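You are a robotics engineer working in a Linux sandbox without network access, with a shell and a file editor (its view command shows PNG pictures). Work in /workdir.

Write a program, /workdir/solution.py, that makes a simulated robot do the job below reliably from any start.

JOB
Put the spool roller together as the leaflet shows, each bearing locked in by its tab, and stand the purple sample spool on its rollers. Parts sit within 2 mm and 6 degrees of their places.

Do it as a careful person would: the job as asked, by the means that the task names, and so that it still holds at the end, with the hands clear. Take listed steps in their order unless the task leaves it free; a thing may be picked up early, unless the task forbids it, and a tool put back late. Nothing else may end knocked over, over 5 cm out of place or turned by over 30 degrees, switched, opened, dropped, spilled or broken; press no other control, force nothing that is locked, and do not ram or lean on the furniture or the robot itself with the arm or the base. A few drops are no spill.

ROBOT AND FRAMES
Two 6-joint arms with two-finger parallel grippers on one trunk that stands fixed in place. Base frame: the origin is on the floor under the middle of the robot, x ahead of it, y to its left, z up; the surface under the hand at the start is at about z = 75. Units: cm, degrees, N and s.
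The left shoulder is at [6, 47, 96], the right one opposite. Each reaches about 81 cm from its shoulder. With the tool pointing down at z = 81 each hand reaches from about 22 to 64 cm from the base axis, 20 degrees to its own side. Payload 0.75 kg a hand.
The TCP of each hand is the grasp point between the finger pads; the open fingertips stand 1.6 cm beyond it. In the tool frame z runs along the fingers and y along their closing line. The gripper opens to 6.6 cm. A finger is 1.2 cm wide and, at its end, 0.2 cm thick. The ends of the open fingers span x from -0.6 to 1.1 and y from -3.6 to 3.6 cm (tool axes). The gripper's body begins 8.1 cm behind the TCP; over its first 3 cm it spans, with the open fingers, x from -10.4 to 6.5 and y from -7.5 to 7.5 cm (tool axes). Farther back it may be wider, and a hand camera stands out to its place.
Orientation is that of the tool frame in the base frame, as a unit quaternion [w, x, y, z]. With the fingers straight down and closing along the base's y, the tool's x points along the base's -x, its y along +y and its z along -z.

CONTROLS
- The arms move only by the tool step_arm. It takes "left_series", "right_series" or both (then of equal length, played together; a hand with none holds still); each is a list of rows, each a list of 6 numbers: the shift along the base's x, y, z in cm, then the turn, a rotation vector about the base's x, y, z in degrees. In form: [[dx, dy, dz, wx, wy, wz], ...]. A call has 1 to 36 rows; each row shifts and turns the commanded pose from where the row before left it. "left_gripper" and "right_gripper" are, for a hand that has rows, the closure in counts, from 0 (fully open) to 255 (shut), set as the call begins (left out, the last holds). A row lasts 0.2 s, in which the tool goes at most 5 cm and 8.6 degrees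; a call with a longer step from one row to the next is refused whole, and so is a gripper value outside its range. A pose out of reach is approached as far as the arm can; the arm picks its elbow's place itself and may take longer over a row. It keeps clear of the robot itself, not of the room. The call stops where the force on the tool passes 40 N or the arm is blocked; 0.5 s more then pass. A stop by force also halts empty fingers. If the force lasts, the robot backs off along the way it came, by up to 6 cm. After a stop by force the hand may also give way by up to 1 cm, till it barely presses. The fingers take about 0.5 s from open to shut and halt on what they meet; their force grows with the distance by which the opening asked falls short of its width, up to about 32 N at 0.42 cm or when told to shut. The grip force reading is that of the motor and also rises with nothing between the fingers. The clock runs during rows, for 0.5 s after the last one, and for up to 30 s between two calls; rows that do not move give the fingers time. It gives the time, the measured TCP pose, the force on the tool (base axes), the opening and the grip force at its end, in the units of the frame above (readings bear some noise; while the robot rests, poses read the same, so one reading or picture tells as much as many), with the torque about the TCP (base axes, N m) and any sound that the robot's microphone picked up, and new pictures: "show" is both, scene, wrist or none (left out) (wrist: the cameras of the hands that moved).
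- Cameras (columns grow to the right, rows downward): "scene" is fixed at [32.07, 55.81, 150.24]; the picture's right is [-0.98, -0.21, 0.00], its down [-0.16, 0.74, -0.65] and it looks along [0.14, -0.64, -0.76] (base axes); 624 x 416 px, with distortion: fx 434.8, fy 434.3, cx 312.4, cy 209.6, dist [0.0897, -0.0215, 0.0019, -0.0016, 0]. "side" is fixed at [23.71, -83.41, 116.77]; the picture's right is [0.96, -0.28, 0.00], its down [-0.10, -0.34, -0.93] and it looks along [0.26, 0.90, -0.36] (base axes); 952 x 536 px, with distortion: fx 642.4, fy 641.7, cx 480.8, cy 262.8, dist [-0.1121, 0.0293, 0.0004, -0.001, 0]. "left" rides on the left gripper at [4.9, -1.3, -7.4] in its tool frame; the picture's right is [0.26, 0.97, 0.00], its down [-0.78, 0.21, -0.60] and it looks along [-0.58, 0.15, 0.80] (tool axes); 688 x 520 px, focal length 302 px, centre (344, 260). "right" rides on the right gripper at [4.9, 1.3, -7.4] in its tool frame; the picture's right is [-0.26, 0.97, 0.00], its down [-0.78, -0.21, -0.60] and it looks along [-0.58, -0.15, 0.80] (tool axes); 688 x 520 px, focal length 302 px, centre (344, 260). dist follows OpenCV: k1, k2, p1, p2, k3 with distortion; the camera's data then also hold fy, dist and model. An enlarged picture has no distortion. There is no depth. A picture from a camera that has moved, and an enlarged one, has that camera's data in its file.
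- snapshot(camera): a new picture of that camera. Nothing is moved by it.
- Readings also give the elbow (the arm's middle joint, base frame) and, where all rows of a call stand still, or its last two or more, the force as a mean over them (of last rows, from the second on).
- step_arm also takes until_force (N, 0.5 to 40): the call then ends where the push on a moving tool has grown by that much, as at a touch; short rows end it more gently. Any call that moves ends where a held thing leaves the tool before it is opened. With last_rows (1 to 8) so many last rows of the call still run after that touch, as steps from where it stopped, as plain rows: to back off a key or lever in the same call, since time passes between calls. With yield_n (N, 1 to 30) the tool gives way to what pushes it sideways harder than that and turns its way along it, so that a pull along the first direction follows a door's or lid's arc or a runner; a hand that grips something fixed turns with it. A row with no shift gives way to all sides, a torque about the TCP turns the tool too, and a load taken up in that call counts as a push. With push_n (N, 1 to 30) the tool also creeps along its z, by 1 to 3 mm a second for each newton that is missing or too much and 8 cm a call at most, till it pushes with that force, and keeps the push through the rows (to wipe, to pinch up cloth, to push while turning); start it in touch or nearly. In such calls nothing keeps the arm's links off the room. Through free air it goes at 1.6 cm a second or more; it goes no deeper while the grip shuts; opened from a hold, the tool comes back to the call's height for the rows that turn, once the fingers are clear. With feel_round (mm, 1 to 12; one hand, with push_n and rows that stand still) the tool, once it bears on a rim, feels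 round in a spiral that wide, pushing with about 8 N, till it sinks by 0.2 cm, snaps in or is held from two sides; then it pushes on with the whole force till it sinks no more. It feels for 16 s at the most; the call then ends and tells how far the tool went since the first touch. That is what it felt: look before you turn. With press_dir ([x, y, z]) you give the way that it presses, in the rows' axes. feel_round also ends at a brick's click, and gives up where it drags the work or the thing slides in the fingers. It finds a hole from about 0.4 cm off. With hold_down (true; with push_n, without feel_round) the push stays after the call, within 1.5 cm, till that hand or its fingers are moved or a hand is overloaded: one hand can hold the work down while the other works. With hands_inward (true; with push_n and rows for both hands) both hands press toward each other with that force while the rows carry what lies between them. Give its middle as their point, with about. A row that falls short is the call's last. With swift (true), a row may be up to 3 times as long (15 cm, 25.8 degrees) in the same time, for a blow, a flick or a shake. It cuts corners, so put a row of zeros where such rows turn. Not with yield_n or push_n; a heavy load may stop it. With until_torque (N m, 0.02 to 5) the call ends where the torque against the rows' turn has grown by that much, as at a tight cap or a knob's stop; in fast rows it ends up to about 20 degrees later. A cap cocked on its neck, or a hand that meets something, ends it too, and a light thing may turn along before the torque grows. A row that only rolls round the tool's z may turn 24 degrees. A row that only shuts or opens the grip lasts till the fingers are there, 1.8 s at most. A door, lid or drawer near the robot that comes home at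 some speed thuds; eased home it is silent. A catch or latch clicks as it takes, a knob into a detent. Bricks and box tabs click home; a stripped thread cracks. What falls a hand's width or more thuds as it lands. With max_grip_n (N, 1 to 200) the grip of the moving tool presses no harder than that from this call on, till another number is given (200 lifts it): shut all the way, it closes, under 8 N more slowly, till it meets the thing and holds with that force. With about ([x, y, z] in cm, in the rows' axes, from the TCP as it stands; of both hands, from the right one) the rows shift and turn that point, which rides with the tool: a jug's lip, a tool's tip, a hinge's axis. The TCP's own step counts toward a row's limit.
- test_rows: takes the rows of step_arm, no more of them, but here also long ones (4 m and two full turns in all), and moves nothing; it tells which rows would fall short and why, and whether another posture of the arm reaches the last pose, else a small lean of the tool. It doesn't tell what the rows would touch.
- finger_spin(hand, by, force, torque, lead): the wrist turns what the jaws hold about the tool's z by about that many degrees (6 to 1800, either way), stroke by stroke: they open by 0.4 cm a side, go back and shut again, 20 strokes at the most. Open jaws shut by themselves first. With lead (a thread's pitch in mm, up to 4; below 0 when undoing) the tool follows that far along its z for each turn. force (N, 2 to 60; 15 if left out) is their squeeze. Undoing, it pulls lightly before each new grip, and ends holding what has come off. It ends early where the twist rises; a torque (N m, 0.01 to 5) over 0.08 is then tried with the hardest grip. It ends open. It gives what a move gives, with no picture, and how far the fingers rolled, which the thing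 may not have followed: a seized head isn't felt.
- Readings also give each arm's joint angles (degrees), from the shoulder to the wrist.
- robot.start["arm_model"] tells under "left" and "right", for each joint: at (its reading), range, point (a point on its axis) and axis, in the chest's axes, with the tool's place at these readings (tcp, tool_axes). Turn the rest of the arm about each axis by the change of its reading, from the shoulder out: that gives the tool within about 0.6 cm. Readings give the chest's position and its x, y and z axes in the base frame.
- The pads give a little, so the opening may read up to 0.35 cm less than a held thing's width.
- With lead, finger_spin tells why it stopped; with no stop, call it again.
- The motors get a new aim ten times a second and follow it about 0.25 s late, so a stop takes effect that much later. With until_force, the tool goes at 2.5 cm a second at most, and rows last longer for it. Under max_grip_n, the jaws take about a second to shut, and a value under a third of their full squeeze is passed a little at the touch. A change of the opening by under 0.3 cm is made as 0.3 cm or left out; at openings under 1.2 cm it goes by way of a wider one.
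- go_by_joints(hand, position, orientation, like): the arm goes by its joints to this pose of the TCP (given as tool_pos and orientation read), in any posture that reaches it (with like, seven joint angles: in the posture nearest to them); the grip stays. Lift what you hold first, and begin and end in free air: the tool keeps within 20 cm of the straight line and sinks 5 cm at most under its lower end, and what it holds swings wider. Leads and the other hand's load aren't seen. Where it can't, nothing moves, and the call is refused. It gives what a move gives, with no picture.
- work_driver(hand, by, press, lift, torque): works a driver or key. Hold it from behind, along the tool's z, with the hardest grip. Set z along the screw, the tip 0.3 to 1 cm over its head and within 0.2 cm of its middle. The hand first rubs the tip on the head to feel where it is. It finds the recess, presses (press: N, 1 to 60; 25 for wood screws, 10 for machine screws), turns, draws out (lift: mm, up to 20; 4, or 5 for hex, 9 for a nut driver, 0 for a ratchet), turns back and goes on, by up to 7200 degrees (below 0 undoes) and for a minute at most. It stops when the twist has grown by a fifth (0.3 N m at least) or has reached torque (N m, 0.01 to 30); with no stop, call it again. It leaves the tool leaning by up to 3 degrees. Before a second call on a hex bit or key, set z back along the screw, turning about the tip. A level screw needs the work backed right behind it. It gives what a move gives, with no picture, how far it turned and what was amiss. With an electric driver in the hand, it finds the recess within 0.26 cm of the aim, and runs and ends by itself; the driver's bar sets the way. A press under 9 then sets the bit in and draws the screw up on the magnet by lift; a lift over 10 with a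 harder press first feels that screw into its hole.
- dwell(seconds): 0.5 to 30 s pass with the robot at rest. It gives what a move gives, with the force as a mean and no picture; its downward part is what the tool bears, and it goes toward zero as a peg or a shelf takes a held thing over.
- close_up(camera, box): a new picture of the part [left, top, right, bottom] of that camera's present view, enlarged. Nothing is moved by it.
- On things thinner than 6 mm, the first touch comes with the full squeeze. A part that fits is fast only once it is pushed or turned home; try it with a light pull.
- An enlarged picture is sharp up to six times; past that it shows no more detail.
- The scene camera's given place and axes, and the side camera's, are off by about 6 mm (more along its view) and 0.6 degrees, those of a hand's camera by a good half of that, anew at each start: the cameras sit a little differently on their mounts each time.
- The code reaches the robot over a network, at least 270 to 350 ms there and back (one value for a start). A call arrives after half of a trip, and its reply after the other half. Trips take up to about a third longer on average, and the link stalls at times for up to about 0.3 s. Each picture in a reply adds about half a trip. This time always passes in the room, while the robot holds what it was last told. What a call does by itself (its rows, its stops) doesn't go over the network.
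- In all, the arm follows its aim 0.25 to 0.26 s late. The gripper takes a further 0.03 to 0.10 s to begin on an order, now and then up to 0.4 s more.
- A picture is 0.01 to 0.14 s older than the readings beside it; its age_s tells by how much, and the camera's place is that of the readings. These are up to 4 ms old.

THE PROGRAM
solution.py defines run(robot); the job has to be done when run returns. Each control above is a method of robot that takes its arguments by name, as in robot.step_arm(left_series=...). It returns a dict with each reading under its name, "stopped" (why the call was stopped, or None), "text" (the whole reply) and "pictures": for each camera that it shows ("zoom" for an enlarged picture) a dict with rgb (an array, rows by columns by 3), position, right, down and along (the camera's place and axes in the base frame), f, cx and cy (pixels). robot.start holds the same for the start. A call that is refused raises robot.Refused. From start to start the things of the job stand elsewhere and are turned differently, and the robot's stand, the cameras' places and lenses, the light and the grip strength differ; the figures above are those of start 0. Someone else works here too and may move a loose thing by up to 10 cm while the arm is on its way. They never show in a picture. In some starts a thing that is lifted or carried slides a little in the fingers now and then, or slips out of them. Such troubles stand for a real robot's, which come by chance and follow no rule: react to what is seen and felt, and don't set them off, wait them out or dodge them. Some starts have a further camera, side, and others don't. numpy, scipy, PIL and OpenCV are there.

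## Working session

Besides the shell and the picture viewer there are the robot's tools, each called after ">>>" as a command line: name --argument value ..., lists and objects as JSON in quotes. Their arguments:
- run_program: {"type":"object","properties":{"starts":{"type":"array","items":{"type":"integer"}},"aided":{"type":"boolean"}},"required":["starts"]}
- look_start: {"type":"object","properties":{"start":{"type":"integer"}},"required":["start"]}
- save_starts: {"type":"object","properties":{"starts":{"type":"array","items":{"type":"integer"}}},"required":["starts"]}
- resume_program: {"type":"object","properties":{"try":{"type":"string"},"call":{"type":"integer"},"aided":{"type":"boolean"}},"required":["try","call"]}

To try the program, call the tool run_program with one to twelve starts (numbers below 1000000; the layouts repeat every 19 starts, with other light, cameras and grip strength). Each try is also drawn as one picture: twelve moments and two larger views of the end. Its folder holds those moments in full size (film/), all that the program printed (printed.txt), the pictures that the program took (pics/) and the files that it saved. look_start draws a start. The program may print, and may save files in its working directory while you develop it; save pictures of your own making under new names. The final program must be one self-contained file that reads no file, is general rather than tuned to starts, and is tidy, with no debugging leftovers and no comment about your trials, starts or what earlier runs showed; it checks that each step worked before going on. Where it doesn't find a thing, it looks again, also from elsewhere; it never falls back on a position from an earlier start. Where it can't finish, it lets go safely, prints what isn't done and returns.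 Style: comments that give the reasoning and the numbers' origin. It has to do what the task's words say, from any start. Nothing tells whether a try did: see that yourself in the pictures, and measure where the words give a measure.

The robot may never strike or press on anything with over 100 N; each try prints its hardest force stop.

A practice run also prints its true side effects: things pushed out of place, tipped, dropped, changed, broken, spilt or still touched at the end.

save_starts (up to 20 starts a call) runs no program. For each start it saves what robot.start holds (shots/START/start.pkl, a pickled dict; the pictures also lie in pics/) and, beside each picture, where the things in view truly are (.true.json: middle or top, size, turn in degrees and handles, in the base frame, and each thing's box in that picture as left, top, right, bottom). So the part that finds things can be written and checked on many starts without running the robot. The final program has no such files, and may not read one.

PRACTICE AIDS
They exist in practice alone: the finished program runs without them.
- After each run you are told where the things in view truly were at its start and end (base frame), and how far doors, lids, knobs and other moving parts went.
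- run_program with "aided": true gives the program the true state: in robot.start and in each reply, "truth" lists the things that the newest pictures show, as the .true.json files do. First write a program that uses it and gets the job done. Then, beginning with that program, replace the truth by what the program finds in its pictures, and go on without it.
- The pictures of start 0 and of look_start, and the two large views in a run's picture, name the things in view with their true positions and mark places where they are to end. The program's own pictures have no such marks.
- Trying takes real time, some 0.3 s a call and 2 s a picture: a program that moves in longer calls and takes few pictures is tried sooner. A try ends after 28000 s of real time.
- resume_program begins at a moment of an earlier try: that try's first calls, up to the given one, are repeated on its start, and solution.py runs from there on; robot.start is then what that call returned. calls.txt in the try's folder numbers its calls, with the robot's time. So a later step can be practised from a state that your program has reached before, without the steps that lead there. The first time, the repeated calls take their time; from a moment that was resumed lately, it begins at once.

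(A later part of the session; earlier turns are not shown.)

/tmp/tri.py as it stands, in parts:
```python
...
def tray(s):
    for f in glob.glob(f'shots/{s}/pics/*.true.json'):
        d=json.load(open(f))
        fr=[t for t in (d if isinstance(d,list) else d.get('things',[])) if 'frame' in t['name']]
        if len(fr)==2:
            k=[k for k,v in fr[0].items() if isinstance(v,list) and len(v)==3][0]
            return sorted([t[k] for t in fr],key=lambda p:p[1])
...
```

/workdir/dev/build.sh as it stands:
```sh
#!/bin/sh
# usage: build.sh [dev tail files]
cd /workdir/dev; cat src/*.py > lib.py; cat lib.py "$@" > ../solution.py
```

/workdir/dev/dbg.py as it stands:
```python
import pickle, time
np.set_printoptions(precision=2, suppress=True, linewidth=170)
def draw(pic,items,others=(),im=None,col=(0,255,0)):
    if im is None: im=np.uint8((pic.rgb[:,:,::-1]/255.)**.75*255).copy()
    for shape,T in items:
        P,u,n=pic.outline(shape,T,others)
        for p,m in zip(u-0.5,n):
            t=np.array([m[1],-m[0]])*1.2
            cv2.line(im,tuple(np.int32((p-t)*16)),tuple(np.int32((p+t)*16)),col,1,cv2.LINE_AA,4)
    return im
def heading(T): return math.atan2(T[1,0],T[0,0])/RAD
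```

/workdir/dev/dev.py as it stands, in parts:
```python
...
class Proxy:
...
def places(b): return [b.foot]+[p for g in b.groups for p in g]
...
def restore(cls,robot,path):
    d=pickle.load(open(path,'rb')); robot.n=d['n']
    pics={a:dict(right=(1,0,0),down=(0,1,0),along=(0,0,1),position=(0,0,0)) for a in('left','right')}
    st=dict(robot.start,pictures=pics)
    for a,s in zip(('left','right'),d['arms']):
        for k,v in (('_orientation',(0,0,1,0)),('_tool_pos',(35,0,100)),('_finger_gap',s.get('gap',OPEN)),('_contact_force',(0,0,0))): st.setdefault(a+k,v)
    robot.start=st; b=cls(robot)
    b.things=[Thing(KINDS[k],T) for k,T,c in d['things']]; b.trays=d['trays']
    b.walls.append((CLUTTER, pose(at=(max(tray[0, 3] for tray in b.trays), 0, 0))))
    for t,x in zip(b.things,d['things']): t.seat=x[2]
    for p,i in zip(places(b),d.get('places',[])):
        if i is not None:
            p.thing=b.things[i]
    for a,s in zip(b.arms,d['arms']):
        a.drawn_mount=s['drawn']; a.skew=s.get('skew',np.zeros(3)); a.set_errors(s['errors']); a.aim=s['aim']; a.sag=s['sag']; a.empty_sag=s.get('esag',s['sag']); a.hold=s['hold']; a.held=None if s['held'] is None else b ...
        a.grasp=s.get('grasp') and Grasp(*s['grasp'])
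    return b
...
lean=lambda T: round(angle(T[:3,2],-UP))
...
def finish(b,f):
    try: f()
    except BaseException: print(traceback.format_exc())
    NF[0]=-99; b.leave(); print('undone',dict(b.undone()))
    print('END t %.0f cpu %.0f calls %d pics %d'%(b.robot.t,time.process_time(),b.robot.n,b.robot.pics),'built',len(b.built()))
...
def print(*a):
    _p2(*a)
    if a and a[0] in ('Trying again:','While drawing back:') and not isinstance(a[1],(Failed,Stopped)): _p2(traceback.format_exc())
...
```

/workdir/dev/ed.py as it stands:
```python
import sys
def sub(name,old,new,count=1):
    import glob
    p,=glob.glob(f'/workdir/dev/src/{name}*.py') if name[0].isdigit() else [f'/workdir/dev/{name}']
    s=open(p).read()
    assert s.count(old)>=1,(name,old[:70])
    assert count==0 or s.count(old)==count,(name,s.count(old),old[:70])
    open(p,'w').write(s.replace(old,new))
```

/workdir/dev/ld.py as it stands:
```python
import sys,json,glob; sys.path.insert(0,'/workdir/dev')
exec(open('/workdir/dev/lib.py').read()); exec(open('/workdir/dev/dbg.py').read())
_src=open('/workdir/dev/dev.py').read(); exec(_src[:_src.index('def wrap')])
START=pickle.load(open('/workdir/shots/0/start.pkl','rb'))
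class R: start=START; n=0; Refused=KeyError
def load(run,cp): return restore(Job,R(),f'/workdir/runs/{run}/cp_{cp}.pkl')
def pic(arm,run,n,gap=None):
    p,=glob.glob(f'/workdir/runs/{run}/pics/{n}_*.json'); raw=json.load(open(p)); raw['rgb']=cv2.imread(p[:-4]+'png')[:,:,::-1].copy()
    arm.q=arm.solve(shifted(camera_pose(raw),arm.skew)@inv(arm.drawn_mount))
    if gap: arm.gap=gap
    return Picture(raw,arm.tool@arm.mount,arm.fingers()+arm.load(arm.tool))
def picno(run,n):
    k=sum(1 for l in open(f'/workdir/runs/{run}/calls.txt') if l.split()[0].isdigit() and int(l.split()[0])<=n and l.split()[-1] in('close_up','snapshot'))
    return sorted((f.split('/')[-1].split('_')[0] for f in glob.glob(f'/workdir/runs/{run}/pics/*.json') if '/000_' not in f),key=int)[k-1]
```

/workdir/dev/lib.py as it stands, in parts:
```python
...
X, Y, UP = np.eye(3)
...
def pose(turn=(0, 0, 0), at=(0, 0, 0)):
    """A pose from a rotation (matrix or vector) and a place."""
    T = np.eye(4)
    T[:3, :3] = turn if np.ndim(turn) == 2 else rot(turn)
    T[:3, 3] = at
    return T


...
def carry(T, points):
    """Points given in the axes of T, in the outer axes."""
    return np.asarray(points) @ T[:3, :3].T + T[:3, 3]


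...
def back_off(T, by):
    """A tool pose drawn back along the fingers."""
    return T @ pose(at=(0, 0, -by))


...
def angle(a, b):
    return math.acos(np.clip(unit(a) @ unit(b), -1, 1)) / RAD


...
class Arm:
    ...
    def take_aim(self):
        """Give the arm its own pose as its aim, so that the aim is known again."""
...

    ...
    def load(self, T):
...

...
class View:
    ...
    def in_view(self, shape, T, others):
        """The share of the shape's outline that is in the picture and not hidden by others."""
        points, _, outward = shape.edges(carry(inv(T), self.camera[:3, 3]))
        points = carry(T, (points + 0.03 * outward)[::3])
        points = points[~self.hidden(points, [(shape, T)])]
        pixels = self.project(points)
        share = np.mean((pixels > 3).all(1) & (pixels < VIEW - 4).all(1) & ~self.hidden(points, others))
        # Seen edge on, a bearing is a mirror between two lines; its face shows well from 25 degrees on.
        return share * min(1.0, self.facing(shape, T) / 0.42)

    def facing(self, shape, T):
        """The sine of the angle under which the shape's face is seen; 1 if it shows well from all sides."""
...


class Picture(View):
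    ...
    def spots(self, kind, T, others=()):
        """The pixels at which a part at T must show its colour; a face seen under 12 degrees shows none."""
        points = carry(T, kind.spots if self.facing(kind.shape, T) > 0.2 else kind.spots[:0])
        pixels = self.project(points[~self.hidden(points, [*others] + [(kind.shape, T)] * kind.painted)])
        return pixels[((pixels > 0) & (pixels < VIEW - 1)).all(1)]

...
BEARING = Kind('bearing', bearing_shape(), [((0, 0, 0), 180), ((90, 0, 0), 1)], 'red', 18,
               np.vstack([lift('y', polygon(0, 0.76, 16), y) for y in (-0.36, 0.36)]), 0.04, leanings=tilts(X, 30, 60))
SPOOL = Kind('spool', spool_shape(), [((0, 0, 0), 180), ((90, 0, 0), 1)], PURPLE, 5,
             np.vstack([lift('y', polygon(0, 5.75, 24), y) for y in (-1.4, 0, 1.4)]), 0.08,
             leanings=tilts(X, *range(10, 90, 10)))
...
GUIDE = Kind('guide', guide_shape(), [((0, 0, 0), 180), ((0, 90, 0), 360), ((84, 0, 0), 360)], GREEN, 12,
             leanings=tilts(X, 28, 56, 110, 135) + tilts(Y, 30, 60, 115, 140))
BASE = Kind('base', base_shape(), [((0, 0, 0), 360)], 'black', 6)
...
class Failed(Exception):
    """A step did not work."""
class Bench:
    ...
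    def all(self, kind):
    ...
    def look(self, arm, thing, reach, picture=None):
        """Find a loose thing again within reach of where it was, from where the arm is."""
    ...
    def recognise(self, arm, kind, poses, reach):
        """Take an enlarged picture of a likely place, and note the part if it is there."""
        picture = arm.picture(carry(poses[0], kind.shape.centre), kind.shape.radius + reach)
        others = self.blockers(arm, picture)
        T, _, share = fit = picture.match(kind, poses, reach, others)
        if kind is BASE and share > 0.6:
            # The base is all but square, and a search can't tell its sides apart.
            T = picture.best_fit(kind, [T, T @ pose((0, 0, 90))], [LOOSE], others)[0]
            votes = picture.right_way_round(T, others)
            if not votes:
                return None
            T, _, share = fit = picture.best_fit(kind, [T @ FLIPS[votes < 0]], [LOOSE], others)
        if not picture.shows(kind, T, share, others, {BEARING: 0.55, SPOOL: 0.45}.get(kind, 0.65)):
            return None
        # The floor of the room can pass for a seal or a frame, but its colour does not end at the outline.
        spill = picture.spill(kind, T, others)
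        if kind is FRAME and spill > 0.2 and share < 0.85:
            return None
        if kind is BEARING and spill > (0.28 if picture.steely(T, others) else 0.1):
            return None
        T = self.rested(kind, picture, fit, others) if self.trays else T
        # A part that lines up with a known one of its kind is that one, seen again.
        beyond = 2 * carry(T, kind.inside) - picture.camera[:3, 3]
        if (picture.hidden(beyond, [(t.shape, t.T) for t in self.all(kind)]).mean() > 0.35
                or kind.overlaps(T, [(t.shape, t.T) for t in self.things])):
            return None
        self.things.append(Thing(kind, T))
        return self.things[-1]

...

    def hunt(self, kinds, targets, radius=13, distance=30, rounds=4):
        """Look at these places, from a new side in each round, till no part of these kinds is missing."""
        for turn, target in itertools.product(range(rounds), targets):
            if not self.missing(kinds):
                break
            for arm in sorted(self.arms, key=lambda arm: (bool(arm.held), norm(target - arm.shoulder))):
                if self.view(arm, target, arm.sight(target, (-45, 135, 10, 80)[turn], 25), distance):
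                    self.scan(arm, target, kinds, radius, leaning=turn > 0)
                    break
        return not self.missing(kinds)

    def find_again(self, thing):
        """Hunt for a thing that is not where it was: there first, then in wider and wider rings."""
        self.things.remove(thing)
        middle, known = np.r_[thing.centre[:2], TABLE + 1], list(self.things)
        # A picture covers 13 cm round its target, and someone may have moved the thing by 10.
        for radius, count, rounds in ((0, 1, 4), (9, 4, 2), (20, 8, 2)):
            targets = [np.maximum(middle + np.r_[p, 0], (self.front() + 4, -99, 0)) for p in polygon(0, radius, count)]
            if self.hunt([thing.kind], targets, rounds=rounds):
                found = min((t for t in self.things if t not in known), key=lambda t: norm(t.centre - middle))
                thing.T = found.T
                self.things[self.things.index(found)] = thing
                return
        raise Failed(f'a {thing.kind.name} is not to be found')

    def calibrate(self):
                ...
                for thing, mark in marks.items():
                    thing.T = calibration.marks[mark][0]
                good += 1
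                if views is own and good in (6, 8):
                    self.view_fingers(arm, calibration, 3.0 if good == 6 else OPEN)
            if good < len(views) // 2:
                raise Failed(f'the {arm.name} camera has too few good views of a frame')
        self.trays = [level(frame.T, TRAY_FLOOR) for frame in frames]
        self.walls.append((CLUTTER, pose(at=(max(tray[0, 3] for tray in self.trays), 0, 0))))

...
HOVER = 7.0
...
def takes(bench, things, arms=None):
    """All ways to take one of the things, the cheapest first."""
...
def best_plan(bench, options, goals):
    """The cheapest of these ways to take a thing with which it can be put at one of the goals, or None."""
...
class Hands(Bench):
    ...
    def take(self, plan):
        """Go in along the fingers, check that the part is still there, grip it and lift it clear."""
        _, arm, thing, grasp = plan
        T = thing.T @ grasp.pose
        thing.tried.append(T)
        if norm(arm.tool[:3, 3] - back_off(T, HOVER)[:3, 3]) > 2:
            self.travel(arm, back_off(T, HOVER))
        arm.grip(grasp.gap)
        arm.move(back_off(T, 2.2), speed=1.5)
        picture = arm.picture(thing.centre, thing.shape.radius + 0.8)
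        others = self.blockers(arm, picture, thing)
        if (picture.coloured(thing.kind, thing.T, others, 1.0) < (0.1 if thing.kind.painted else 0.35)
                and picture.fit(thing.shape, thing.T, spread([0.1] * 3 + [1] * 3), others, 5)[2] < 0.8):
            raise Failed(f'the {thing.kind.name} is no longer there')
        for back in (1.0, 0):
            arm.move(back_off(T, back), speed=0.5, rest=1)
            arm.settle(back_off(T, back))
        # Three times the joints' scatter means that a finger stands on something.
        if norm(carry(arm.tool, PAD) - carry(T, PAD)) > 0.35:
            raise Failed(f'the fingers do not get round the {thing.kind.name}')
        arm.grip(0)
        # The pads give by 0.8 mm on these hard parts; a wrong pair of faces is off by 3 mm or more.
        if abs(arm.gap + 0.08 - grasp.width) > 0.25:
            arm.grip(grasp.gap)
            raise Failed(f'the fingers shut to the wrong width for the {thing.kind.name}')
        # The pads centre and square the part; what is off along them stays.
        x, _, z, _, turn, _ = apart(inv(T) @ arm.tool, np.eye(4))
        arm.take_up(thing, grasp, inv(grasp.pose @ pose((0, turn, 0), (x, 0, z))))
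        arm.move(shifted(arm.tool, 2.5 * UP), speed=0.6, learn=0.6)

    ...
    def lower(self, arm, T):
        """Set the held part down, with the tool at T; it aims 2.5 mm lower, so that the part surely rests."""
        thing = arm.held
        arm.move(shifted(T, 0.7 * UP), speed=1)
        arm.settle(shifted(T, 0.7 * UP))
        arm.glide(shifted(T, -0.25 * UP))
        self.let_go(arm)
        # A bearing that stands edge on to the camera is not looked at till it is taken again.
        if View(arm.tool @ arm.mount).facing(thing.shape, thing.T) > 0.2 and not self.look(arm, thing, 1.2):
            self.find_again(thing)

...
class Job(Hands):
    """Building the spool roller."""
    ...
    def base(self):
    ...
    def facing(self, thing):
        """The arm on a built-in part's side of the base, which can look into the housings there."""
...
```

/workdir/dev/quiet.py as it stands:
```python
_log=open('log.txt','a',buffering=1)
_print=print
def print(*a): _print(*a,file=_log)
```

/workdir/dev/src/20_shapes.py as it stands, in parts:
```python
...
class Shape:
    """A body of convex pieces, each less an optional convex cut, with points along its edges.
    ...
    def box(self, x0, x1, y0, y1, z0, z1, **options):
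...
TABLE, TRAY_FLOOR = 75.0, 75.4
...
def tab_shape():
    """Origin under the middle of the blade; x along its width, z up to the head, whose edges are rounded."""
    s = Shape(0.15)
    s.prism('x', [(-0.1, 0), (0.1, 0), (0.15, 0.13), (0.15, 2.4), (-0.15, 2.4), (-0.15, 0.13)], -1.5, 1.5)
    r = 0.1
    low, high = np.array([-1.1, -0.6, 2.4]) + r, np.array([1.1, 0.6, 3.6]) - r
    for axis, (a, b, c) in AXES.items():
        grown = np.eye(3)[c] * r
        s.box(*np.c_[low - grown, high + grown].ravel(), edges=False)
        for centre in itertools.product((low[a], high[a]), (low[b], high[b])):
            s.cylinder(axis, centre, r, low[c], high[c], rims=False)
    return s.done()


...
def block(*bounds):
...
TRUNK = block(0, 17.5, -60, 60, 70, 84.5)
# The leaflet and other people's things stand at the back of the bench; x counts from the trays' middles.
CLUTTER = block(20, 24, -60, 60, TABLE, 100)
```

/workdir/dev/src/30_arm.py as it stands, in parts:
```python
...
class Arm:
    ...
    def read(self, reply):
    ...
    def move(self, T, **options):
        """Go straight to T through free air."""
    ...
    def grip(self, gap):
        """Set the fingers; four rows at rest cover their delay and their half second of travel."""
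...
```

```bash
cd /workdir/dev; cat > /tmp/ed1.py <<'E'
from ed import sub
sub('20','''    s = Shape(0.15)
    s.box(-0.5, 0.5, -0.6, 0.6, 0, 2.9)''','''    s = Shape(0.15)
    s.face = X
    s.box(-0.5, 0.5, -0.6, 0.6, 0, 2.9)''')
sub('20','''# The leaflet and other people's things stand at the back of the bench; x counts from the trays' middles.
CLUTTER = block(20, 24, -60, 60, TABLE, 100)''','''# At the back of the bench stand the leaflet and tall instruments, and to their right low tools with a bag
# behind them. x counts from the trays' middles and y from the right tray's frame, with 2 cm to spare.
CLUTTER = [block(20, 36, -12, 90, TABLE, 100), block(20, 24, -60, -12, TABLE, 82), block(36, 40, -60, -12, TABLE, 110)]''')
sub('70','''        self.walls.append((CLUTTER, pose(at=(max(tray[0, 3] for tray in self.trays), 0, 0))))''',
'''        origin = pose(at=(max(tray[0, 3] for tray in self.trays), self.trays[1][1, 3], 0))
        self.walls += [(shape, origin) for shape in CLUTTER]''')
sub('40','''        # Seen edge on, a bearing is a mirror between two lines; its face shows well from 25 degrees on.
''','''        # Seen edge on, a bearing is a mirror between two lines, and the guide a green band whether it
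        # stands or lies; their faces show well from 25 degrees on.
''')
sub('40','''        """The pixels at which a part at T must show its colour; a face seen under 12 degrees shows none."""
        points = carry(T, kind.spots if self.facing(kind.shape, T) > 0.2 else kind.spots[:0])''',
'''        """The pixels at which a part at T must show its colour; a seal seen under 12 degrees shows none."""
        points = carry(T, kind.spots[:0] if kind is BEARING and self.facing(kind.shape, T) < 0.2 else kind.spots)''')
sub('70','{BEARING: 0.55, SPOOL: 0.45}','{BEARING: 0.55, GUIDE: 0.55, SPOOL: 0.45}')
sub('85','# A bearing that stands edge on to the camera','# A part that stands edge on to the camera')
sub('70','''radius=13, distance=30, rounds=4):''','''radius=13, distance=30, rounds=4, first=0):''')
sub('70','''(-45, 135, 10, 80)[turn], 25), distance):''','''(-45, 135, 10, 80)[(first + turn) % 4], 25), distance):''')
sub('70','''        # A picture covers 13 cm round its target, and someone may have moved the thing by 10.
''','''        # After each further grasp that did not serve, another side has the first look.
        first = max(0, len(thing.tried) - 1)
        # A picture covers 12 cm round its target. Someone may have moved the thing by 10, and a round one rolls on.
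''')
sub('70','''self.hunt([thing.kind], targets, rounds=rounds):''','''self.hunt([thing.kind], targets, 12 + thing.shape.radius, rounds=rounds, first=first):''')
sub('85','''            arm.grip(grasp.gap)
            raise Failed(f'the fingers shut''','''            arm.grip(grasp.gap)
            arm.move(back_off(T, HOVER), speed=1.2)
            self.find_again(thing)
            raise Failed(f'the fingers shut''')
E
PYTHONPATH=. python3 /tmp/ed1.py
python3 - <<'E'
s=open('dev.py').read()
s=s.replace("b.walls.append((CLUTTER, pose(at=(max(tray[0, 3] for tray in b.trays), 0, 0))))","b.walls+=[(c,pose(at=(max(tray[0, 3] for tray in b.trays), b.trays[1][1,3], 0))) for c in CLUTTER]")
open('dev.py','w').write(s)
E
grep -n "face" src/20_shapes.py; sed -n 60,200p dev.py | cut -c1-220; cat e28.py; grep -n "def picture" -A22 src/30_arm.py
```

```text
37:    # The normal of a face that has to be in view for the body to be recognised.
38:    face = None
154:    face = None
238:    s.face = Y
258:    s.face = X
323:# Its inner face leans, so the tip touches first.
wrap(Picture,'best_fit',_bf)
def last(name,raw=False):
    L=LAST; return 'sp %.2f sh %.2f vw %.2f col %.2f '%(L['pic'].spill(L['kind'],L['T'],L['others']),L['share'],L['pic'].in_view(L['shape'],L['T'],L['others']),L['pic'].coloured(L['kind'],L['T'],L['others']))+keep(name,L
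lean=lambda T: round(angle(T[:3,2],-UP))
wrap(Bench,'recognise',lambda b,r,arm,kind,*a: print('  recognise',arm.name,kind.name,'YES' if r else 'no',carry(LAST['T'],kind.shape.centre),last('rec_'+kind.name+('_y' if r else '_n'))))
wrap(Bench,'scan',lambda b,r,arm,target,*a,**k: print('  scan',arm.name,target,'t %.0f cpu %.0f'%(b.robot.t,time.process_time()),[k.name for k in b.missing()]))
wrap(Calibration,'solve',lambda c,r: print('  cal',c.views[-1][0].name,c.views[-1][2],'mis %.1f max %.1f'%(r[-1],r.max())))
wrap(Bench,'view',lambda b,r,arm,target,way,d: r or print('  no view',arm.name,target,way,d))
wrap(Bench,'look',lambda b,r,arm,thing,reach,picture=None: (picture is None) and print('  look',thing.kind.name,r,thing.centre,apart(thing.T,LAST['was']),last('look_'+thing.kind.name)),lambda b,arm,thing,*a: LAST.update(
wrap(Bench,'find_again',None,lambda b,t: print('  FIND AGAIN',t.kind.name,t.centre))
wrap(Hands,'take',lambda b,r,p: print('  took gap %.2f'%p.arm.gap,'miss',apart(inv(p.arm.hold),p.grasp.pose)),lambda b,p: print(' take',b.robot.n,p.arm.name,p.thing.kind.name,'cost %.1f w %.2f gap %.2f lean'%(p.cost,p.gr
wrap(Hands,'see_hold',lambda b,r,arm: print('  hold',b.robot.n,r,apart(arm.hold,LAST['hold']),'raw',apart(inv(arm.tool)@LAST['T'],LAST['hold']),'lean',lean(arm.tool),LAST['alt'],last('hold')),lambda b,arm: LAST.update(ho
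wrap(Hands,'drag',lambda b,r,base,goal: print('  dragged',base.centre,heading(base.T)),lambda b,base,goal: print(' drag',b.robot.n,base.centre,heading(base.T)))
wrap(Hands,'put_down',None,lambda b,arm,spots: print(' put_down',b.robot.n,arm.held.kind.name,spots[0][:3,3]))
wrap(Job,'see_assembly',lambda b,r,arm,*a: print('  assembly',b.robot.n,arm.name,bool(r),apart(b.base.T,LAST['base']),'z %.2f'%b.base.T[2,3],'whole %.2f'%LAST['prev'],last('asm')),lambda b,*a: LAST.update(base=b.base.T))
def _full(b,arm,place): return apart(inv(b.base.T@place.T)@arm.tool@arm.hold,np.eye(4))
CUR={}
wrap(Arm,'take_aim',None,lambda a: print('  take_aim',a.robot.n,a.name,'q',a.q,'slack',a.aim-a.q-a.droop(a.q),'sag',a.sag))
wrap(Arm,'grip',lambda a,r,gap: gap==0 and print('  shut %.2f'%a.gap))
wrap(Job,'seat',None,lambda b,*a: print('  seat',b.robot.n))
for _n in ('centre_in','end_in','tilt_in','cradle','corner_in'): wrap(Job,_n,lambda b,*a: CUR.clear(),(lambda n: lambda b,arm,place: (CUR.update(b=b,place=place),print(' ',n,b.robot.n)))(_n))
def _after(tag): return lambda arm,*a,**k: CUR and arm.held and print('    ',tag,arm.robot.n,_full(CUR['b'],arm,CUR['place']),'F',np.round(arm.force,1))
wrap(Arm,'glide',_after('glide')); wrap(Arm,'press',_after('press')); wrap(Job,'lean_on',lambda b,r,arm,*a: _after('lean ')(arm))
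wrap(Job,'recover',None,lambda b,n: (CUR.clear(),print('  recover',b.robot.n,[(round(a.gap,2),apart(inv(LAST['G'])@a.tool,np.eye(4))) for a in b.arms if a is LAST.get('taker')])))
wrap(Hands,'take',None,lambda b,p: LAST.update(G=p.thing.T@p.grasp.pose,taker=p.arm))
def _col(pic,r,kind,T,others=(),unseen=0.0):
    if unseen and sys._getframe(2).f_code.co_name=='take': print('  last look %.2f'%r,keep('lastlook',pic,[(kind.shape,T)],others))
wrap(Picture,'coloured',_col)
wrap(Job,'sits',lambda b,r,arm,place: print('  sits',b.robot.n,arm.name,place.kind.name,r,apart(inv(b.base.T@place.T)@LAST['T'],np.eye(4)),'out %.2f'%place.out if place.kind is BEARING else '',last('sits')))
_push=push
def push(ps,step,force):
    r=_push(ps,step,force); print('     push',step,force,'-> %.2f'%r,*[p.tip for p in ps],*[np.round(p.arm.force,1) for p in ps]); return r
wrap(Job,'next_step',lambda b,r: checkpoint(b,r and (r.__name__ if not hasattr(r,'func') else r.func.__name__+' '+(r.args[-1] if r.func.__name__=='inspect' else r.args[0][0]).kind.name)))
def finish(b,f):
    try: f()
    except BaseException: print(traceback.format_exc())
    NF[0]=-99; b.leave(); print('undone',dict(b.undone()))
    print('END t %.0f cpu %.0f calls %d pics %d'%(b.robot.t,time.process_time(),b.robot.n,b.robot.pics),'built',len(b.built()))
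NF=[0]
def _abort(b,n):
    NF[0]+=1
    if NF[0]>0 and (NF[0]>9 or n>6 or b.robot.t>4300): raise KeyboardInterrupt('dev abort')
wrap(Job,'recover',None,_abort)
_p2=print
def print(*a):
    _p2(*a)
    if a and a[0] in ('Trying again:','While drawing back:') and not isinstance(a[1],(Failed,Stopped)): _p2(traceback.format_exc())
wrap(Job,'straight_in',lambda b,r,arm,place: place.kind is GUIDE and CUR.clear(),lambda b,arm,place: (CUR.update(b=b,place=place),print('  straight_in',b.robot.n)))
def _lg(b,arm):
    if arm.held.kind is SPOOL and arm.held.centre[2]>0: CUR.update(b=b,place=b.places[-1]) if b.base else None
wrap(Hands,'let_go',lambda b,r,arm: CUR.clear(),_lg)
wrap(Arm,'grip',lambda a,r,gap: _after('open ')(a))
wrap(Arm,'find_skew',lambda a,r: print('  skew',a.name,np.round(a.skew,3).tolist(),np.round(a.drawn_mount[:3,3],3).tolist()))
wrap(Picture,'right_way_round',lambda p,r,*a: print('  ends',r))
def run(robot):
    t=robot.start['t']
    if t<600:
        b=restore(Job,Proxy(robot),'/workdir/runs/051_start214/cp_185.pkl')
        step=Job.next_step
        Job.next_step=lambda self: None if sum(p.kind is FRAME and bool(p.thing) for p in self.places)==2 else step(self)
    else:
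        b=restore(Job,Proxy(robot),'/workdir/runs/051_start213/cp_670.pkl')
        for p in b.places:
            if p.kind is TAB and not p.thing: p.barred=True
        step=Job.next_step
        Job.next_step=lambda self: None if sum(p.kind is TAB and bool(p.thing) for p in self.places)==4 else step(self)
    finish(b,b.work)
268:    def picture(self, point, radius):
269-        """A picture of that radius round a point; it is sharp up to a sixfold enlargement."""
270-        x, y, z = carry(inv(self.tool @ self.mount), point)
271-        z = max(z, 1.0)
272-        half = VIEW / 2 * np.clip(radius * FOCAL / z / (VIEW[1] / 2), 1 / 6, 1)
273-        middle = np.clip(VIEW / 2 + np.array([x, y]) * FOCAL / z, half, VIEW - half)
274-        reply = self.robot.close_up(camera=self.name, box=[round(v) for v in (*(middle - half), *(middle + half))])
275-        raw, = reply['pictures'].values()
276-        # Between calls the arm creeps by 0.1 mm a second; the camera's given place tells how far.
277-        self.q = self.solve(shifted(camera_pose(raw), self.skew) @ inv(self.drawn_mount))
278-        return Picture(raw, self.tool @ self.mount, self.fingers() + self.load(self.tool))
279-
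280-
```

```bash
cd /workdir/dev; sed -n 20,235p src/30_arm.py; cat full.py; sed -n 738,756p ../runs/058_start259/calls.txt | cut -c1-120
```

```text
WEIGHT = np.array([[0, 0, 0, 0], [1.0, 0.46, 0.09, 0], [0, 0.62, 0, 0],
                   [0, 0, 0.63, 0], [0, 0, 0.52, 0], [0, 0, 0, -0.23]])
MOST_ROWS = 36


class Stopped(Exception):
    """A move ended early."""


def play(orders, gap=None):
    """Send joint aims, a row each, to one arm or to both: orders is {arm: aims}."""
    rows = {arm: arm.rows(aims) for arm, aims in orders.items()}
    grips = {} if gap is None else {arm.name + '_gripper': round(255 * (1 - min(gap, OPEN) / OPEN)) for arm in orders}
    first = next(iter(orders))
    for i in range(0, len(rows[first]), MOST_ROWS):
        reply = first.robot.step_arm(**{arm.name + '_series': rows[arm][i:i + MOST_ROWS] for arm in orders}, **grips)
        for arm, aims in orders.items():
            arm.read(reply)
            arm.aim = aims[:i + MOST_ROWS][-1]
        if reply['stopped']:
            for arm in orders:
                arm.take_aim()
            raise Stopped(reply['stopped'])
        # Friction alone shows as up to 15 N, and no step here needs more than 10 N besides.
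        if max(norm(arm.force) for arm in orders) > 28:
            raise Stopped('the hand presses on something')


class Arm:
    """One arm, moved in true poses: its readings are corrected by what its camera has seen.

    q are the joint angles as read, aim those that the robot steers for. The force reading drowns
    in friction, so a touch is told by where the hand gets to, and a force is made by aiming beyond.
    """

    def __init__(self, robot, name):
        self.robot, self.name = robot, name
        self.side = 1 if name == 'left' else -1
        self.shoulder = np.array([6.0, 47.0 * self.side, 96.0])
        self.signs = np.array([-self.side, 1, 1, -self.side, 1, -self.side])
        self.read(robot.start)
        # way tells on which side of its dead band each aim lies; sag is what WEIGHT leaves unexplained.
        self.aim, self.way = self.q.copy(), np.zeros(6)
        self.sag, self.empty_sag = np.zeros(6), np.zeros(6)
        self.held, self.hold, self.grasp = None, None, None
        self.drawn_mount, self.skew = inv(self.read_pose) @ camera_pose(robot.start['pictures'][name]), np.zeros(3)
        self.set_errors(np.zeros(18))

    def set_errors(self, errors):
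        """Offsets of the six joints, of the arm's foot (a nudge) and of the camera on its mount (a nudge)."""
        self.errors = errors
        self.foot = nudge(pose(at=self.shoulder), errors[6:12]) @ pose(at=-self.shoulder)
        self.mount = nudge(self.drawn_mount, errors[12:])

    def links(self, q):
        """The tool's pose by the drawing, with each joint's axis and a point on it."""
        a = q * self.signs
        turned = rot((0, 0, a[0]))
        forearm = turned @ rot((0, a[1] + a[2], 0))
        rolled = forearm @ rot((0, 0, a[3]))
        R = rolled @ rot((0, a[4], 0)) @ rot((0, 0, a[5]))
        elbow = self.shoulder + UPPER_ARM * (turned @ rot((0, a[1] + ELBOW_BEND, 0)))[:, 2]
        wrist = elbow + FOREARM * forearm[:, 2]
        axes = np.array([UP, turned[:, 1], turned[:, 1], forearm[:, 2], rolled[:, 1], R[:, 2]])
        points = np.array([self.shoulder, self.shoulder, elbow, wrist, wrist, wrist])
        return pose(R, wrist + HAND * R[:, 2]), axes * self.signs[:, None], points

    def solve(self, T, least_bend=0.0):
        """The joint angles (elbow up) of a pose by the drawing; the arm stretches out if it is too far."""
        x, y, z = T[:3, 3] - HAND * T[:3, 2] - self.shoulder
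        cos = (x * x + y * y + z * z - UPPER_ARM ** 2 - FOREARM ** 2) / (2 * UPPER_ARM * FOREARM)
        bend = max(least_bend * RAD, math.acos(min(1.0, max(-1.0, cos))))
        heading = math.atan2(y, x)
        rise = math.atan2(math.hypot(x, y), z) - math.atan2(FOREARM * math.sin(bend),
                                                            UPPER_ARM + FOREARM * math.cos(bend))
        M = (rot((0, 0, heading / RAD)) @ rot((0, (rise + bend) / RAD, 0))).T @ T[:3, :3]
        q = np.array([heading, rise, bend, math.atan2(M[1, 2], M[0, 2]),
                      math.acos(min(1.0, max(-1.0, M[2, 2]))), math.atan2(M[2, 1], -M[2, 0])])
        return q / RAD * self.signs + [0, -ELBOW_BEND, ELBOW_BEND, 0, 0, 0]

    def tool_at(self, q):
        """The tool's true pose at these readings."""
        return self.foot @ self.links(q + self.errors[:6])[0]

    def joints_for(self, T):
        """The readings at a true pose. The robot follows no aim with a straighter elbow than 18 degrees."""
        return self.solve(inv(self.foot) @ T, 18) - self.errors[:6]

    def room(self, T):
        """By how many degrees the joints keep inside their working ranges at this pose."""
        q = self.joints_for(T)
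        stretch = norm(T[:3, 3] - HAND * T[:3, 2] - carry(self.foot, self.shoulder))
        # At those 18 degrees the wrist is 59.8 cm out, and a centimetre less is worth 6 degrees or more.
        return min(np.min(q - JOINTS_FROM), np.min(JOINTS_TO - q), 6 * (59.8 - stretch))

    @property
    def tool(self):
        return self.tool_at(self.q)

    def read(self, reply):
        w, *v = reply[self.name + '_orientation']
        turn = unit(np.array(v)) * 2 * math.atan2(norm(v), w) / RAD
        self.read_pose = pose(turn, reply[self.name + '_tool_pos'])
        # The pose is given more finely than the joint angles are.
        self.q = self.solve(self.read_pose)
        self.gap = reply[self.name + '_finger_gap']
        self.force = np.array(reply[self.name + '_contact_force'])
        self.reply = reply

    def rows(self, aims):
        """The rows of step_arm that lead from the present aim through these."""
        poses = [self.links(q)[0] for q in [self.aim, *aims]]
        return [apart(b, a).tolist() for a, b in zip(poses, poses[1:])]

    def take_aim(self):
        """Give the arm its own pose as its aim, so that the aim is known again."""
        self.aim, self.way = self.q.copy(), np.zeros(6)
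        with contextlib.suppress(self.robot.Refused):
            self.read(self.robot.go_by_joints(hand=self.name, position=list(self.reply[self.name + '_tool_pos']),
                                              orientation=list(self.reply[self.name + '_orientation'])))

    def droop(self, q):
        """How far the aims must lead the joints to carry the arm's weight."""
        T, axes, points = self.links(q)
        levers = np.array([unit(points[2] - points[1]), unit(points[3] - points[2]), T[:3, 2], T[:3, 0]])
        return self.sag + (axes * (WEIGHT @ np.cross(levers, UP))).sum(1)

    def take_up_slack(self, way, aim):
        """The aim, moved across each joint's dead band to the side that the joint is to go."""
        before, self.way = self.way, np.clip(way, -1, 1)
        return aim + DEAD_BAND * (self.way - before)

    def pressing(self, T, force, rows=3):
        """Aims that lead to T and beyond it by as much as makes the soft joints push with that force."""
        q = self.joints_for(T)
        _, axes, points = self.links(q)
        bend = np.cross(axes, carry(T, PAD) - points) @ force / STIFFNESS
        start = self.take_up_slack((q - self.q) / 0.1 + bend / DEAD_BAND, self.aim)
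        goal = q + self.droop(q) + bend + DEAD_BAND * self.way
        return [start + (goal - start) * i / rows for i in range(rows + 1)]

    def press(self, force):
        """Push with that force from where the hand is."""
        play({self: self.pressing(self.tool, force)})

    def follow(self, path, speed=2.5, rest=2, learn=0.25, gap=None):
        """Move through joint angles at most speed cm a row, rest some rows, and learn that share of the sag."""
        aims, before, last = [], self.q, self.aim
        for q in path:
            ready = self.take_up_slack((q - before) / 0.1, last)
            if not aims and speed <= 1.5:
                # Else the joints would set off one by one, and the hand stray by up to 4 mm.
                aims, last = [ready], ready
            goal = q + self.droop(q) + DEAD_BAND * self.way
            step = apart(self.links(goal)[0], self.links(last)[0])
            # A row may turn by 8.6 degrees; 6.5 leave room for the bow of a way by the joints.
            n = math.ceil(max(norm(step[:3]) / speed, np.abs(goal - last).max() / (2.4 * speed),
                              norm(step[3:]) / 6.5, 1e-6))
            aims += [last + (goal - last) * (i + 1) / n for i in range(n)]
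            start, before, last = before, q, goal
        play({self: aims + [last] * rest}, gap)
        slack = self.aim - self.q - self.droop(self.q)
        # Friction and load together keep no joint more than 2 degrees from its aim.
        if learn and np.abs(slack).max() > 4:
            self.take_aim()
            raise Stopped(f'the {self.name} arm is held back')
        moved = np.abs(self.q - start) > 0.12
        expected = np.where(moved, DEAD_BAND * np.sign(self.q - start), np.clip(slack, -DEAD_BAND, DEAD_BAND))
        self.sag += (slack - expected) * learn

    def line(self, T, start=None):
        """Joint angles along the straight way to T, at most 2 cm and 5 degrees apart."""
        start = self.tool if start is None else start
        step = apart(T, start)
        n = math.ceil(max(norm(step[:3]) / 2.0, norm(step[3:]) / 5, 1e-6))
        return [self.joints_for(nudge(start, step * (i + 1) / n)) for i in range(n)]

    def move(self, T, **options):
        """Go straight to T through free air."""
        self.follow(self.line(T), **options)

    def glide(self, *poses, speed=0.25):
        """Move slowly through these poses, on a way where the tool may touch something."""
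        path = [q for a, b in zip((self.tool, *poses), poses) for q in self.line(b, a)]
        self.follow(path, speed, rest=1, learn=0)

    def settle(self, T, point=PAD):
        """Correct until a point of the tool is where it would be at T; the joints scatter by 1 mm."""
        for _ in range(3):
            if norm((carry(self.tool, point) - carry(T, point)) * [1, 1, 0.6]) < 0.1:
                break
            self.follow([self.joints_for(T)], rest=1)

    def grip(self, gap):
        """Set the fingers; four rows at rest cover their delay and their half second of travel."""
        play({self: [self.aim] * 4}, gap)

    def take_up(self, thing, grasp, hold):
        """Note that the hand has a thing, at the pose hold in the tool's axes."""
        self.held, self.grasp, self.hold, self.empty_sag = thing, grasp, hold, self.sag.copy()

    def unload(self):
        """Forget the sag that came from the held thing's weight; the small parts cause none to speak of."""
        if self.held.kind in (BASE, SPOOL):
            self.sag = self.empty_sag.copy()

    def put_off(self):
        """Note that the hand bears its thing no more."""
        self.unload()
        self.held.T, self.held = self.tool @ self.hold, None

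    def fingers(self, T=None, gap=None):
        """The fingers as (shape, pose), with the tool at T."""
        T, gap = self.tool if T is None else T, self.gap if gap is None else gap
        return [(shape, T @ pose(at=(0, side * gap / 2, 0))) for side, shape in FINGERS.items()]

def run(robot):
    b=Job(Proxy(robot))
    finish(b,b.work)
738 1624.4 s step_arm
739 1624.8 s close_up
740 1626.5 s close_up
741 1632.9 s step_arm
742 1636.0 s step_arm
743 1636.4 s close_up
744 1637.2 s close_up
745 1639.9 s step_arm
746 1642.1 s step_arm
747 1642.5 s close_up
748 1644.7 s step_arm
749 1646.3 s step_arm
750 1648.2 s step_arm
751 1650.7 s step_arm
752 1652.8 s step_arm
753 1653.9 s go_by_joints
754 1656.1 s step_arm
755 1658.8 s step_arm
756 1659.2 s close_up
```

```bash
cd /workdir/dev; cat > e30.py <<'E'
def run(robot):
    t=robot.start['t']
    if t<5:
        b=Job(Proxy(robot))
    else:
        path={1654:'058_start259/cp_740.pkl',1754:'058_start250/cp_765.pkl',1882:'058_start250/cp_826.pkl'}
        key,p=min(path.items(),key=lambda p:abs(p[0]-t))
        b=restore(Job,Proxy(robot),'/workdir/runs/'+p)
        if key==1654:
            a=b.right; a.read(robot.start); a.take_aim()
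            th=b.all(SPOOL)[0]; th.tried=[np.eye(4)]
    finish(b,b.work)
E
./build.sh dbg.py quiet.py dev.py e30.py; python3 lint.py; awk 'length>120' lib.py; cat > t26.py <<'E'
from ld import *
b=load('058_start259',740); b.foot.thing=b.all(BASE)[0]
s=b.all(SPOOL)[0]; print(b.trays[1][:3,3],b.trays[0][:3,3])
for at,yaw in (((62.1,-50.5,81.6),15),((62.1,-50.5,81.6),-15),((55,-47,81.6),0),((48,-40,81.6),0),((46,-20,81.6),0)):
    s.T=pose((0,0,yaw),at); t=time.time()
    p=best_plan(b,takes(b,[s]),[b.base.T@b.places[-1].T])
    print(at,p and (p.cost,p.arm.name,lean(s.T@p.grasp.pose)),time.time()-t) if 0 else print(at,p and (round(p.cost,1),p.arm.name,round(angle((s.T@p.grasp.pose)[:3,2],-UP))),round(time.time()-t,2))
E
python3 t26.py
```

```text
undefined set()
attrs set()
unused ['run'] []
[ 33.78 -24.02  75.4 ] [31.18  3.81 75.4 ]
(62.1, -50.5, 81.6) (np.float64(1.7), 'right', 15) 0.14
(62.1, -50.5, 81.6) (np.float64(3.6), 'right', 30) 0.13
(55, -47, 81.6) (np.float64(1.1), 'right', 0) 0.2
(48, -40, 81.6) (np.float64(1.2), 'right', 0) 0.14
(46, -20, 81.6) (np.float64(1.9), 'right', 0) 0.18
```

>>> resume_program --try "058_start259" --call 753

```text
start 259: the program ran to its end; ended at 1841 s after 75 calls; force stops 0; side effects: none; picture: runs/059_start259/film.png
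truly, at the start (base frame, cm): roller base middle [35.7, -11.0, 75.7], turned -100.0 degrees; side frame middle [30.8, 4.5, 77.9], turned 91.0 degrees; roller middle [36.8, 13.0, 76.7], turned -89.0 degrees; small bearing middle [25.7, 9.8, 76.5], turned -89.0 degrees; locking tab middle [25.1, 14.6, 77.2], turned -89.0 degrees; small bearing middle [30.7, 9.9, 76.5], turned -89.0 degrees; locking tab middle [30.6, 14.7, 77.2], turned -89.0 degrees; side frame middle [33.1, -25.0, 77.9], turned -93.0 degrees; roller middle [38.9, -33.7, 76.7], turned -93.0 degrees; small bearing middle [27.8, -30.1, 76.5], turned -93.0 degrees; locking tab middle [27.0, -39.7, 75.9], turned 107.0 degrees; small bearing middle [33.0, -37.1, 76.5], turned -137.0 degrees; locking tab middle [34.9, -40.9, 75.9], turned 115.0 degrees; filament guide middle [30.4, 24.9, 77.7], turned -89.0 degrees; sample spool middle [32.2, -46.2, 82.0], turned -93.0 degrees; soldering iron middle [57.5, -34.0, 78.9], turned -90.0 degrees
truly, at the end (base frame, cm): roller base middle [33.3, -9.2, 75.7], turned -89.0 degrees; side frame middle [33.4, -13.4, 77.9], turned -89.0 degrees; roller middle [36.3, -9.1, 78.8], turned -89.0 degrees; small bearing middle [36.4, -12.9, 78.8], turned -89.0 degrees; locking tab middle [36.2, -4.7, 80.0], turned 91.0 degrees; small bearing middle [30.2, -5.4, 78.8], turned 91.0 degrees; locking tab middle [30.2, -4.9, 80.0], turned -89.0 degrees; side frame middle [33.2, -4.9, 77.9], turned 91.0 degrees; roller middle [30.2, -9.2, 78.8], turned 91.0 degrees; small bearing middle [30.3, -13.1, 78.8], turned 92.0 degrees; locking tab middle [36.4, -13.4, 80.0], turned 91.0 degrees; small bearing middle [36.2, -5.2, 78.8], turned 91.0 degrees; locking tab middle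 [30.4, -13.6, 80.0], turned 91.0 degrees; filament guide middle [27.7, -9.3, 77.7], turned -90.0 degrees; sample spool middle [33.3, -9.1, 85.5], turned 91.0 degrees; spool tray middle [32.5, -37.4, 75.6], turned -92.0 degrees
truly, parts that move: insert press knob slides from 0 (shut) to 75 (open) mm: -0 at the start, -0 to -0 on the way, -0 at the end
```

>>> resume_program --try "058_start250" --call 826

```text
start 250: the program ran to its end; ended at 2143 s after 118 calls; force stops 0; side effects: none; picture: runs/060_start250/film.png
truly, at the start (base frame, cm): roller base middle [36.0, -3.9, 75.7], turned -88.0 degrees; side frame middle [32.6, 10.0, 77.9], turned 94.0 degrees; roller middle [38.1, 18.7, 76.7], turned -86.0 degrees; small bearing middle [27.2, 14.9, 76.5], turned -86.0 degrees; locking tab middle [26.3, 19.7, 77.2], turned -86.0 degrees; small bearing middle [32.2, 15.3, 76.5], turned -86.0 degrees; locking tab middle [31.8, 20.1, 77.2], turned -86.0 degrees; side frame middle [31.8, -19.2, 77.9], turned -90.0 degrees; roller middle [38.3, -26.5, 76.7], turned -177.0 degrees; small bearing middle [26.8, -24.5, 76.5], turned -90.0 degrees; locking tab middle [26.3, -29.3, 77.2], turned -90.0 degrees; small bearing middle [31.0, -22.9, 76.5], turned 93.0 degrees; locking tab middle [35.0, -34.5, 75.9], turned -26.0 degrees; filament guide middle [31.1, 30.2, 77.7], turned -86.0 degrees; sample spool middle [31.9, -40.3, 82.0], turned -90.0 degrees; roller tray middle [31.7, 22.3, 75.6], turned -86.0 degrees
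truly, at the end (base frame, cm): roller base middle [36.0, -3.6, 75.7], turned -89.0 degrees; side frame middle [35.9, 0.7, 77.9], turned 91.0 degrees; roller middle [39.0, -3.6, 78.8], turned -89.0 degrees; small bearing middle [38.9, 0.3, 78.8], turned 91.0 degrees; locking tab middle [32.9, 0.7, 80.0], turned -89.0 degrees; small bearing middle [32.9, 0.2, 78.8], turned 91.0 degrees; locking tab middle [38.9, 0.8, 80.0], turned -89.0 degrees; side frame middle [36.1, -7.9, 77.9], turned -89.0 degrees; roller middle [33.0, -3.7, 78.8], turned -89.0 degrees; small bearing middle [39.1, -7.4, 78.8], turned 91.0 degrees; locking tab middle [33.1, -8.1, 80.0], turned -89.0 degrees; locking tab middle [39.1, -7.9, 80.0], turned 91.0 degrees; filament guide middle [30.4, -3.8, 77.7], turned 92.0 degrees; sample spool middle [36.0, -3.6, 85.5], turned 91.0 degrees; spool tray middle [31.8, -31.5, 75.6], turned -90.0 degrees; roller tray middle [31.6, 22.2, 75.6], turned -86.0 degrees
truly, parts that move: brass insert slides from 0 (shut) to 3 (open) mm: 0 at the start, 0 to 0 on the way, 0 at the end
```

```bash
cd /workdir/runs; ls | tail -3
```

```text
058_start260
059_start259
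060_start250
```

```bash
cd /workdir/runs; grep -v "glide\|press\|lean \|open " 059_start259/log.txt | cut -c1-190 | head -50; echo; grep -v "glide\|press\|lean \|open " 060_start250/log.txt | cut -c1-190 | head -50
```

```text
  take_aim 740 right q [  0.96 -13.86 121.03   1.7   74.76   0.94] slack [ 25.37 -10.11  -2.52   0.08  11.75  24.43] sag [ 0.    0.06  0.11 -0.1  -0.2   0.16]
== CP 741 build_in spool t 1655 cpu 1 pics 0
  take_aim 742 left q [ -61.23    5.31   63.25   14.97  111.3  -144.36] slack [ 86.86 -28.67  55.64 -10.55 -25.96 171.68] sag [-0.19  0.16 -0.22 -0.01 -0.08 -0.12]
Trying again: the left arm is held back
  recover 743 []
== CP 743 build_in spool t 1662 cpu 2 pics 0
  look spool False [ 33.04 -45.91  81.99] [0. 0. 0. 0. 0. 0.] sp 0.00 sh 0.39 vw 0.91 col 0.00 p001_look_spool
  FIND AGAIN spool [ 33.04 -45.91  81.99]
  scan right [ 33.04 -45.91  76.  ] t 1669 cpu 3 ['spool']
  scan right [ 33.04 -45.91  76.  ] t 1677 cpu 3 ['spool']
  scan right [ 33.04 -45.91  76.  ] t 1688 cpu 3 ['spool']
  scan right [ 33.04 -45.91  76.  ] t 1692 cpu 3 ['spool']
  scan right [ 39.4  -39.54  76.  ] t 1697 cpu 4 ['spool']
  scan right [ 26.67 -39.54  76.  ] t 1702 cpu 4 ['spool']
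  scan right [ 26.67 -52.27  76.  ] t 1706 cpu 4 ['spool']
  recognise right spool YES [ 62.76 -50.06  81.43] sp 0.03 sh 0.89 vw 0.61 col 0.92 p002_rec_spool_y
  scan right [ 39.4  -52.27  76.  ] t 1709 cpu 6 []
  look spool True [ 63.   -50.04  81.59] [ 0.5   0.08  0.01 -0.   -0.   -0.04] sp 0.00 sh 0.96 vw 0.88 col 0.64 p003_look_spool
  last look 0.64 p004_lastlook
  shut 4.97
  took gap 4.97 miss [-0.01  0.    0.02  0.    0.   -0.  ]
   SHORT 780 right hand out of reach, approached as far as the arm can: row 7 (row 7: joint 5 at its end (1 is at the shoulder); short by 0.9 cm and 3.0 degrees)
  take_aim 780 right q [ 43.44  31.4   31.2   14.85 126.12  60.79] slack [  4.25   1.45  36.3   -2.15 -33.09 -16.36] sag [ 0.03 -1.52  0.25  0.1  -0.16  0.01]
Trying again: the right arm is held back
  recover 781 [(4.97, array([  -9.35,  -43.23,  -27.47,   38.75,   -2.05, -149.02]))]
== CP 781 build_in spool t 1757 cpu 7 pics 14
  assembly 785 right True [ 0.05 -0.1  -0.01 -0.8  -0.42 -0.21] z 74.99 whole 0.90 sp 0.00 sh 0.95 vw 0.48 col 0.74 p006_asm
  centre_in 786
  straight_in 786
  seat 789
  assembly 801 right True [-0.02 -0.01  0.01  0.72  0.39  0.12] z 75.00 whole 0.94 sp 0.05 sh 0.90 vw 0.36 col 0.96 p007_asm
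  sits 802 right spool False [-0.    0.16 -0.08  0.02  0.   -0.17]  sp 0.00 sh 0.98 vw 0.92 col 0.79 p008_sits
  assembly 807 left True [-0.    0.14 -0.    0.83 -0.17  0.16] z 75.00 whole 0.86 sp 0.05 sh 0.91 vw 0.34 col 0.92 p009_asm
  sits 808 left spool False [ 0.01  0.16 -0.1  -0.74  0.   -0.28]  sp 0.00 sh 0.96 vw 0.95 col 1.00 p010_sits
  assembly 813 right True [-0.01 -0.08 -0.01 -1.05 -0.16 -0.37] z 74.99 whole 0.84 sp 0.08 sh 0.84 vw 0.40 col 0.83 p011_asm
  sits 814 right spool True [ 0.1   0.08 -0.07  0.16  0.    0.01]  sp 0.00 sh 0.98 vw 0.99 col 0.72 p012_sits
== CP 814 None t 1834 cpu 16 pics 22
== CP 814 None t 1834 cpu 16 pics 22
undone {}
END t 1840 cpu 16 calls 815 pics 22 built 15

== CP 826 build_in guide t 0 cpu 2 pics 0
  look guide False [37.63 24.92 77.78] [0. 0. 0. 0. 0. 0.] sp 0.28 sh 0.31 vw 0.69 col 0.73 p001_look_guide
  FIND AGAIN guide [37.63 24.92 77.78]
  scan left [37.63 24.92 76.  ] t 1892 cpu 3 ['guide']
  recognise left guide no [37.51 25.29 76.04] sp 0.00 sh 0.98 vw 0.32 col 1.00 p002_rec_guide_n
  scan left [37.63 24.92 76.  ] t 1897 cpu 5 ['guide']
  recognise left guide YES [37.81 25.06 75.86] sp 0.00 sh 0.95 vw 0.73 col 1.00 p003_rec_guide_y
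  scan left [37.63 24.92 76.  ] t 1906 cpu 7 []
  look guide True [37.68 25.04 76.22] [ 0.03 -0.1  -0.03  0.17 -0.03 -0.11] sp 0.00 sh 0.90 vw 0.69 col 1.00 p004_look_guide
  last look 0.98 p005_lastlook
  shut 0.97
  took gap 0.97 miss [-0.   -0.07 -0.07 -0.06  0.   -0.  ]
 put_down 848 guide [32.47 11.91 75.4 ]
  look guide True [32.75 11.77 77.68] [ 0.29  0.09 -0.02  0.3  -0.05  1.83] sp 0.00 sh 0.81 vw 0.81 col 1.00 p007_look_guide
  last look 0.92 p008_lastlook
  shut 0.97
  took gap 0.97 miss [ 0.    0.06  0.    0.09 -0.    0.  ]
  assembly 875 left True [ 0.    0.02 -0.01 -0.08 -0.02 -0.68] z 74.99 whole 0.74 sp 0.28 sh 0.85 vw 0.25 col 0.84 p010_asm
  straight_in 876
  seat 894
  assembly 902 right True [-0.05 -0.02  0.01 -0.22  0.17 -0.3 ] z 75.00 whole 0.87 sp 0.76 sh 0.92 vw 0.49 col 1.00 p011_asm
  sits 903 right guide None [-0.01 -0.07  0.12  2.01  0.74  0.91]  sp 0.00 sh 0.91 vw 0.05 col 0.57 p012_sits
  assembly 905 right True [ 0.11 -0.   -0.    0.42  0.07  0.13] z 75.00 whole 0.83 sp 0.91 sh 0.84 vw 0.47 col 0.80 p013_asm
  sits 906 right guide True [ 0.03  0.05 -0.05  0.42 -0.48  1.12]  sp 0.00 sh 0.82 vw 0.70 col 0.75 p014_sits
== CP 906 build_in spool t 2057 cpu 16 pics 20
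  take_aim 906 left q [ 25.81 -23.15 117.89   1.47  87.08  29.16] slack [-0.31 -0.57  1.02  0.31 -0.51 -0.63] sag [-0.1   0.37 -0.58 -0.06  0.19 -0.07]
  look spool True [ 31.31 -40.75  81.99] [ 0.02 -0.   -0.   -0.05  0.   -0.14] sp 0.00 sh 0.92 vw 0.91 col 0.70 p015_look_spool
  last look 0.79 p016_lastlook
  shut 4.98
  took gap 4.98 miss [ 0.01 -0.    0.24 -0.   -0.4   0.  ]
  assembly 927 right True [-0.08 -0.02  0.    0.44 -0.11 -0.04] z 75.00 whole 0.85 sp 0.00 sh 0.90 vw 0.30 col 0.69 p018_asm
  centre_in 928
  straight_in 928
  seat 931
  assembly 941 right True [-0.    0.05  0.   -0.63 -0.16  0.01] z 75.00 whole 0.83 sp 0.07 sh 0.86 vw 0.38 col 0.92 p019_asm
  sits 942 right spool True [ 0.03 -0.06 -0.05  0.12  0.   -0.19]  sp 0.00 sh 0.97 vw 0.87 col 0.68 p020_sits
== CP 942 None t 2130 cpu 21 pics 27
== CP 942 None t 2130 cpu 21 pics 27
undone {}
END t 2143 cpu 21 calls 944 pics 27 built 15
```

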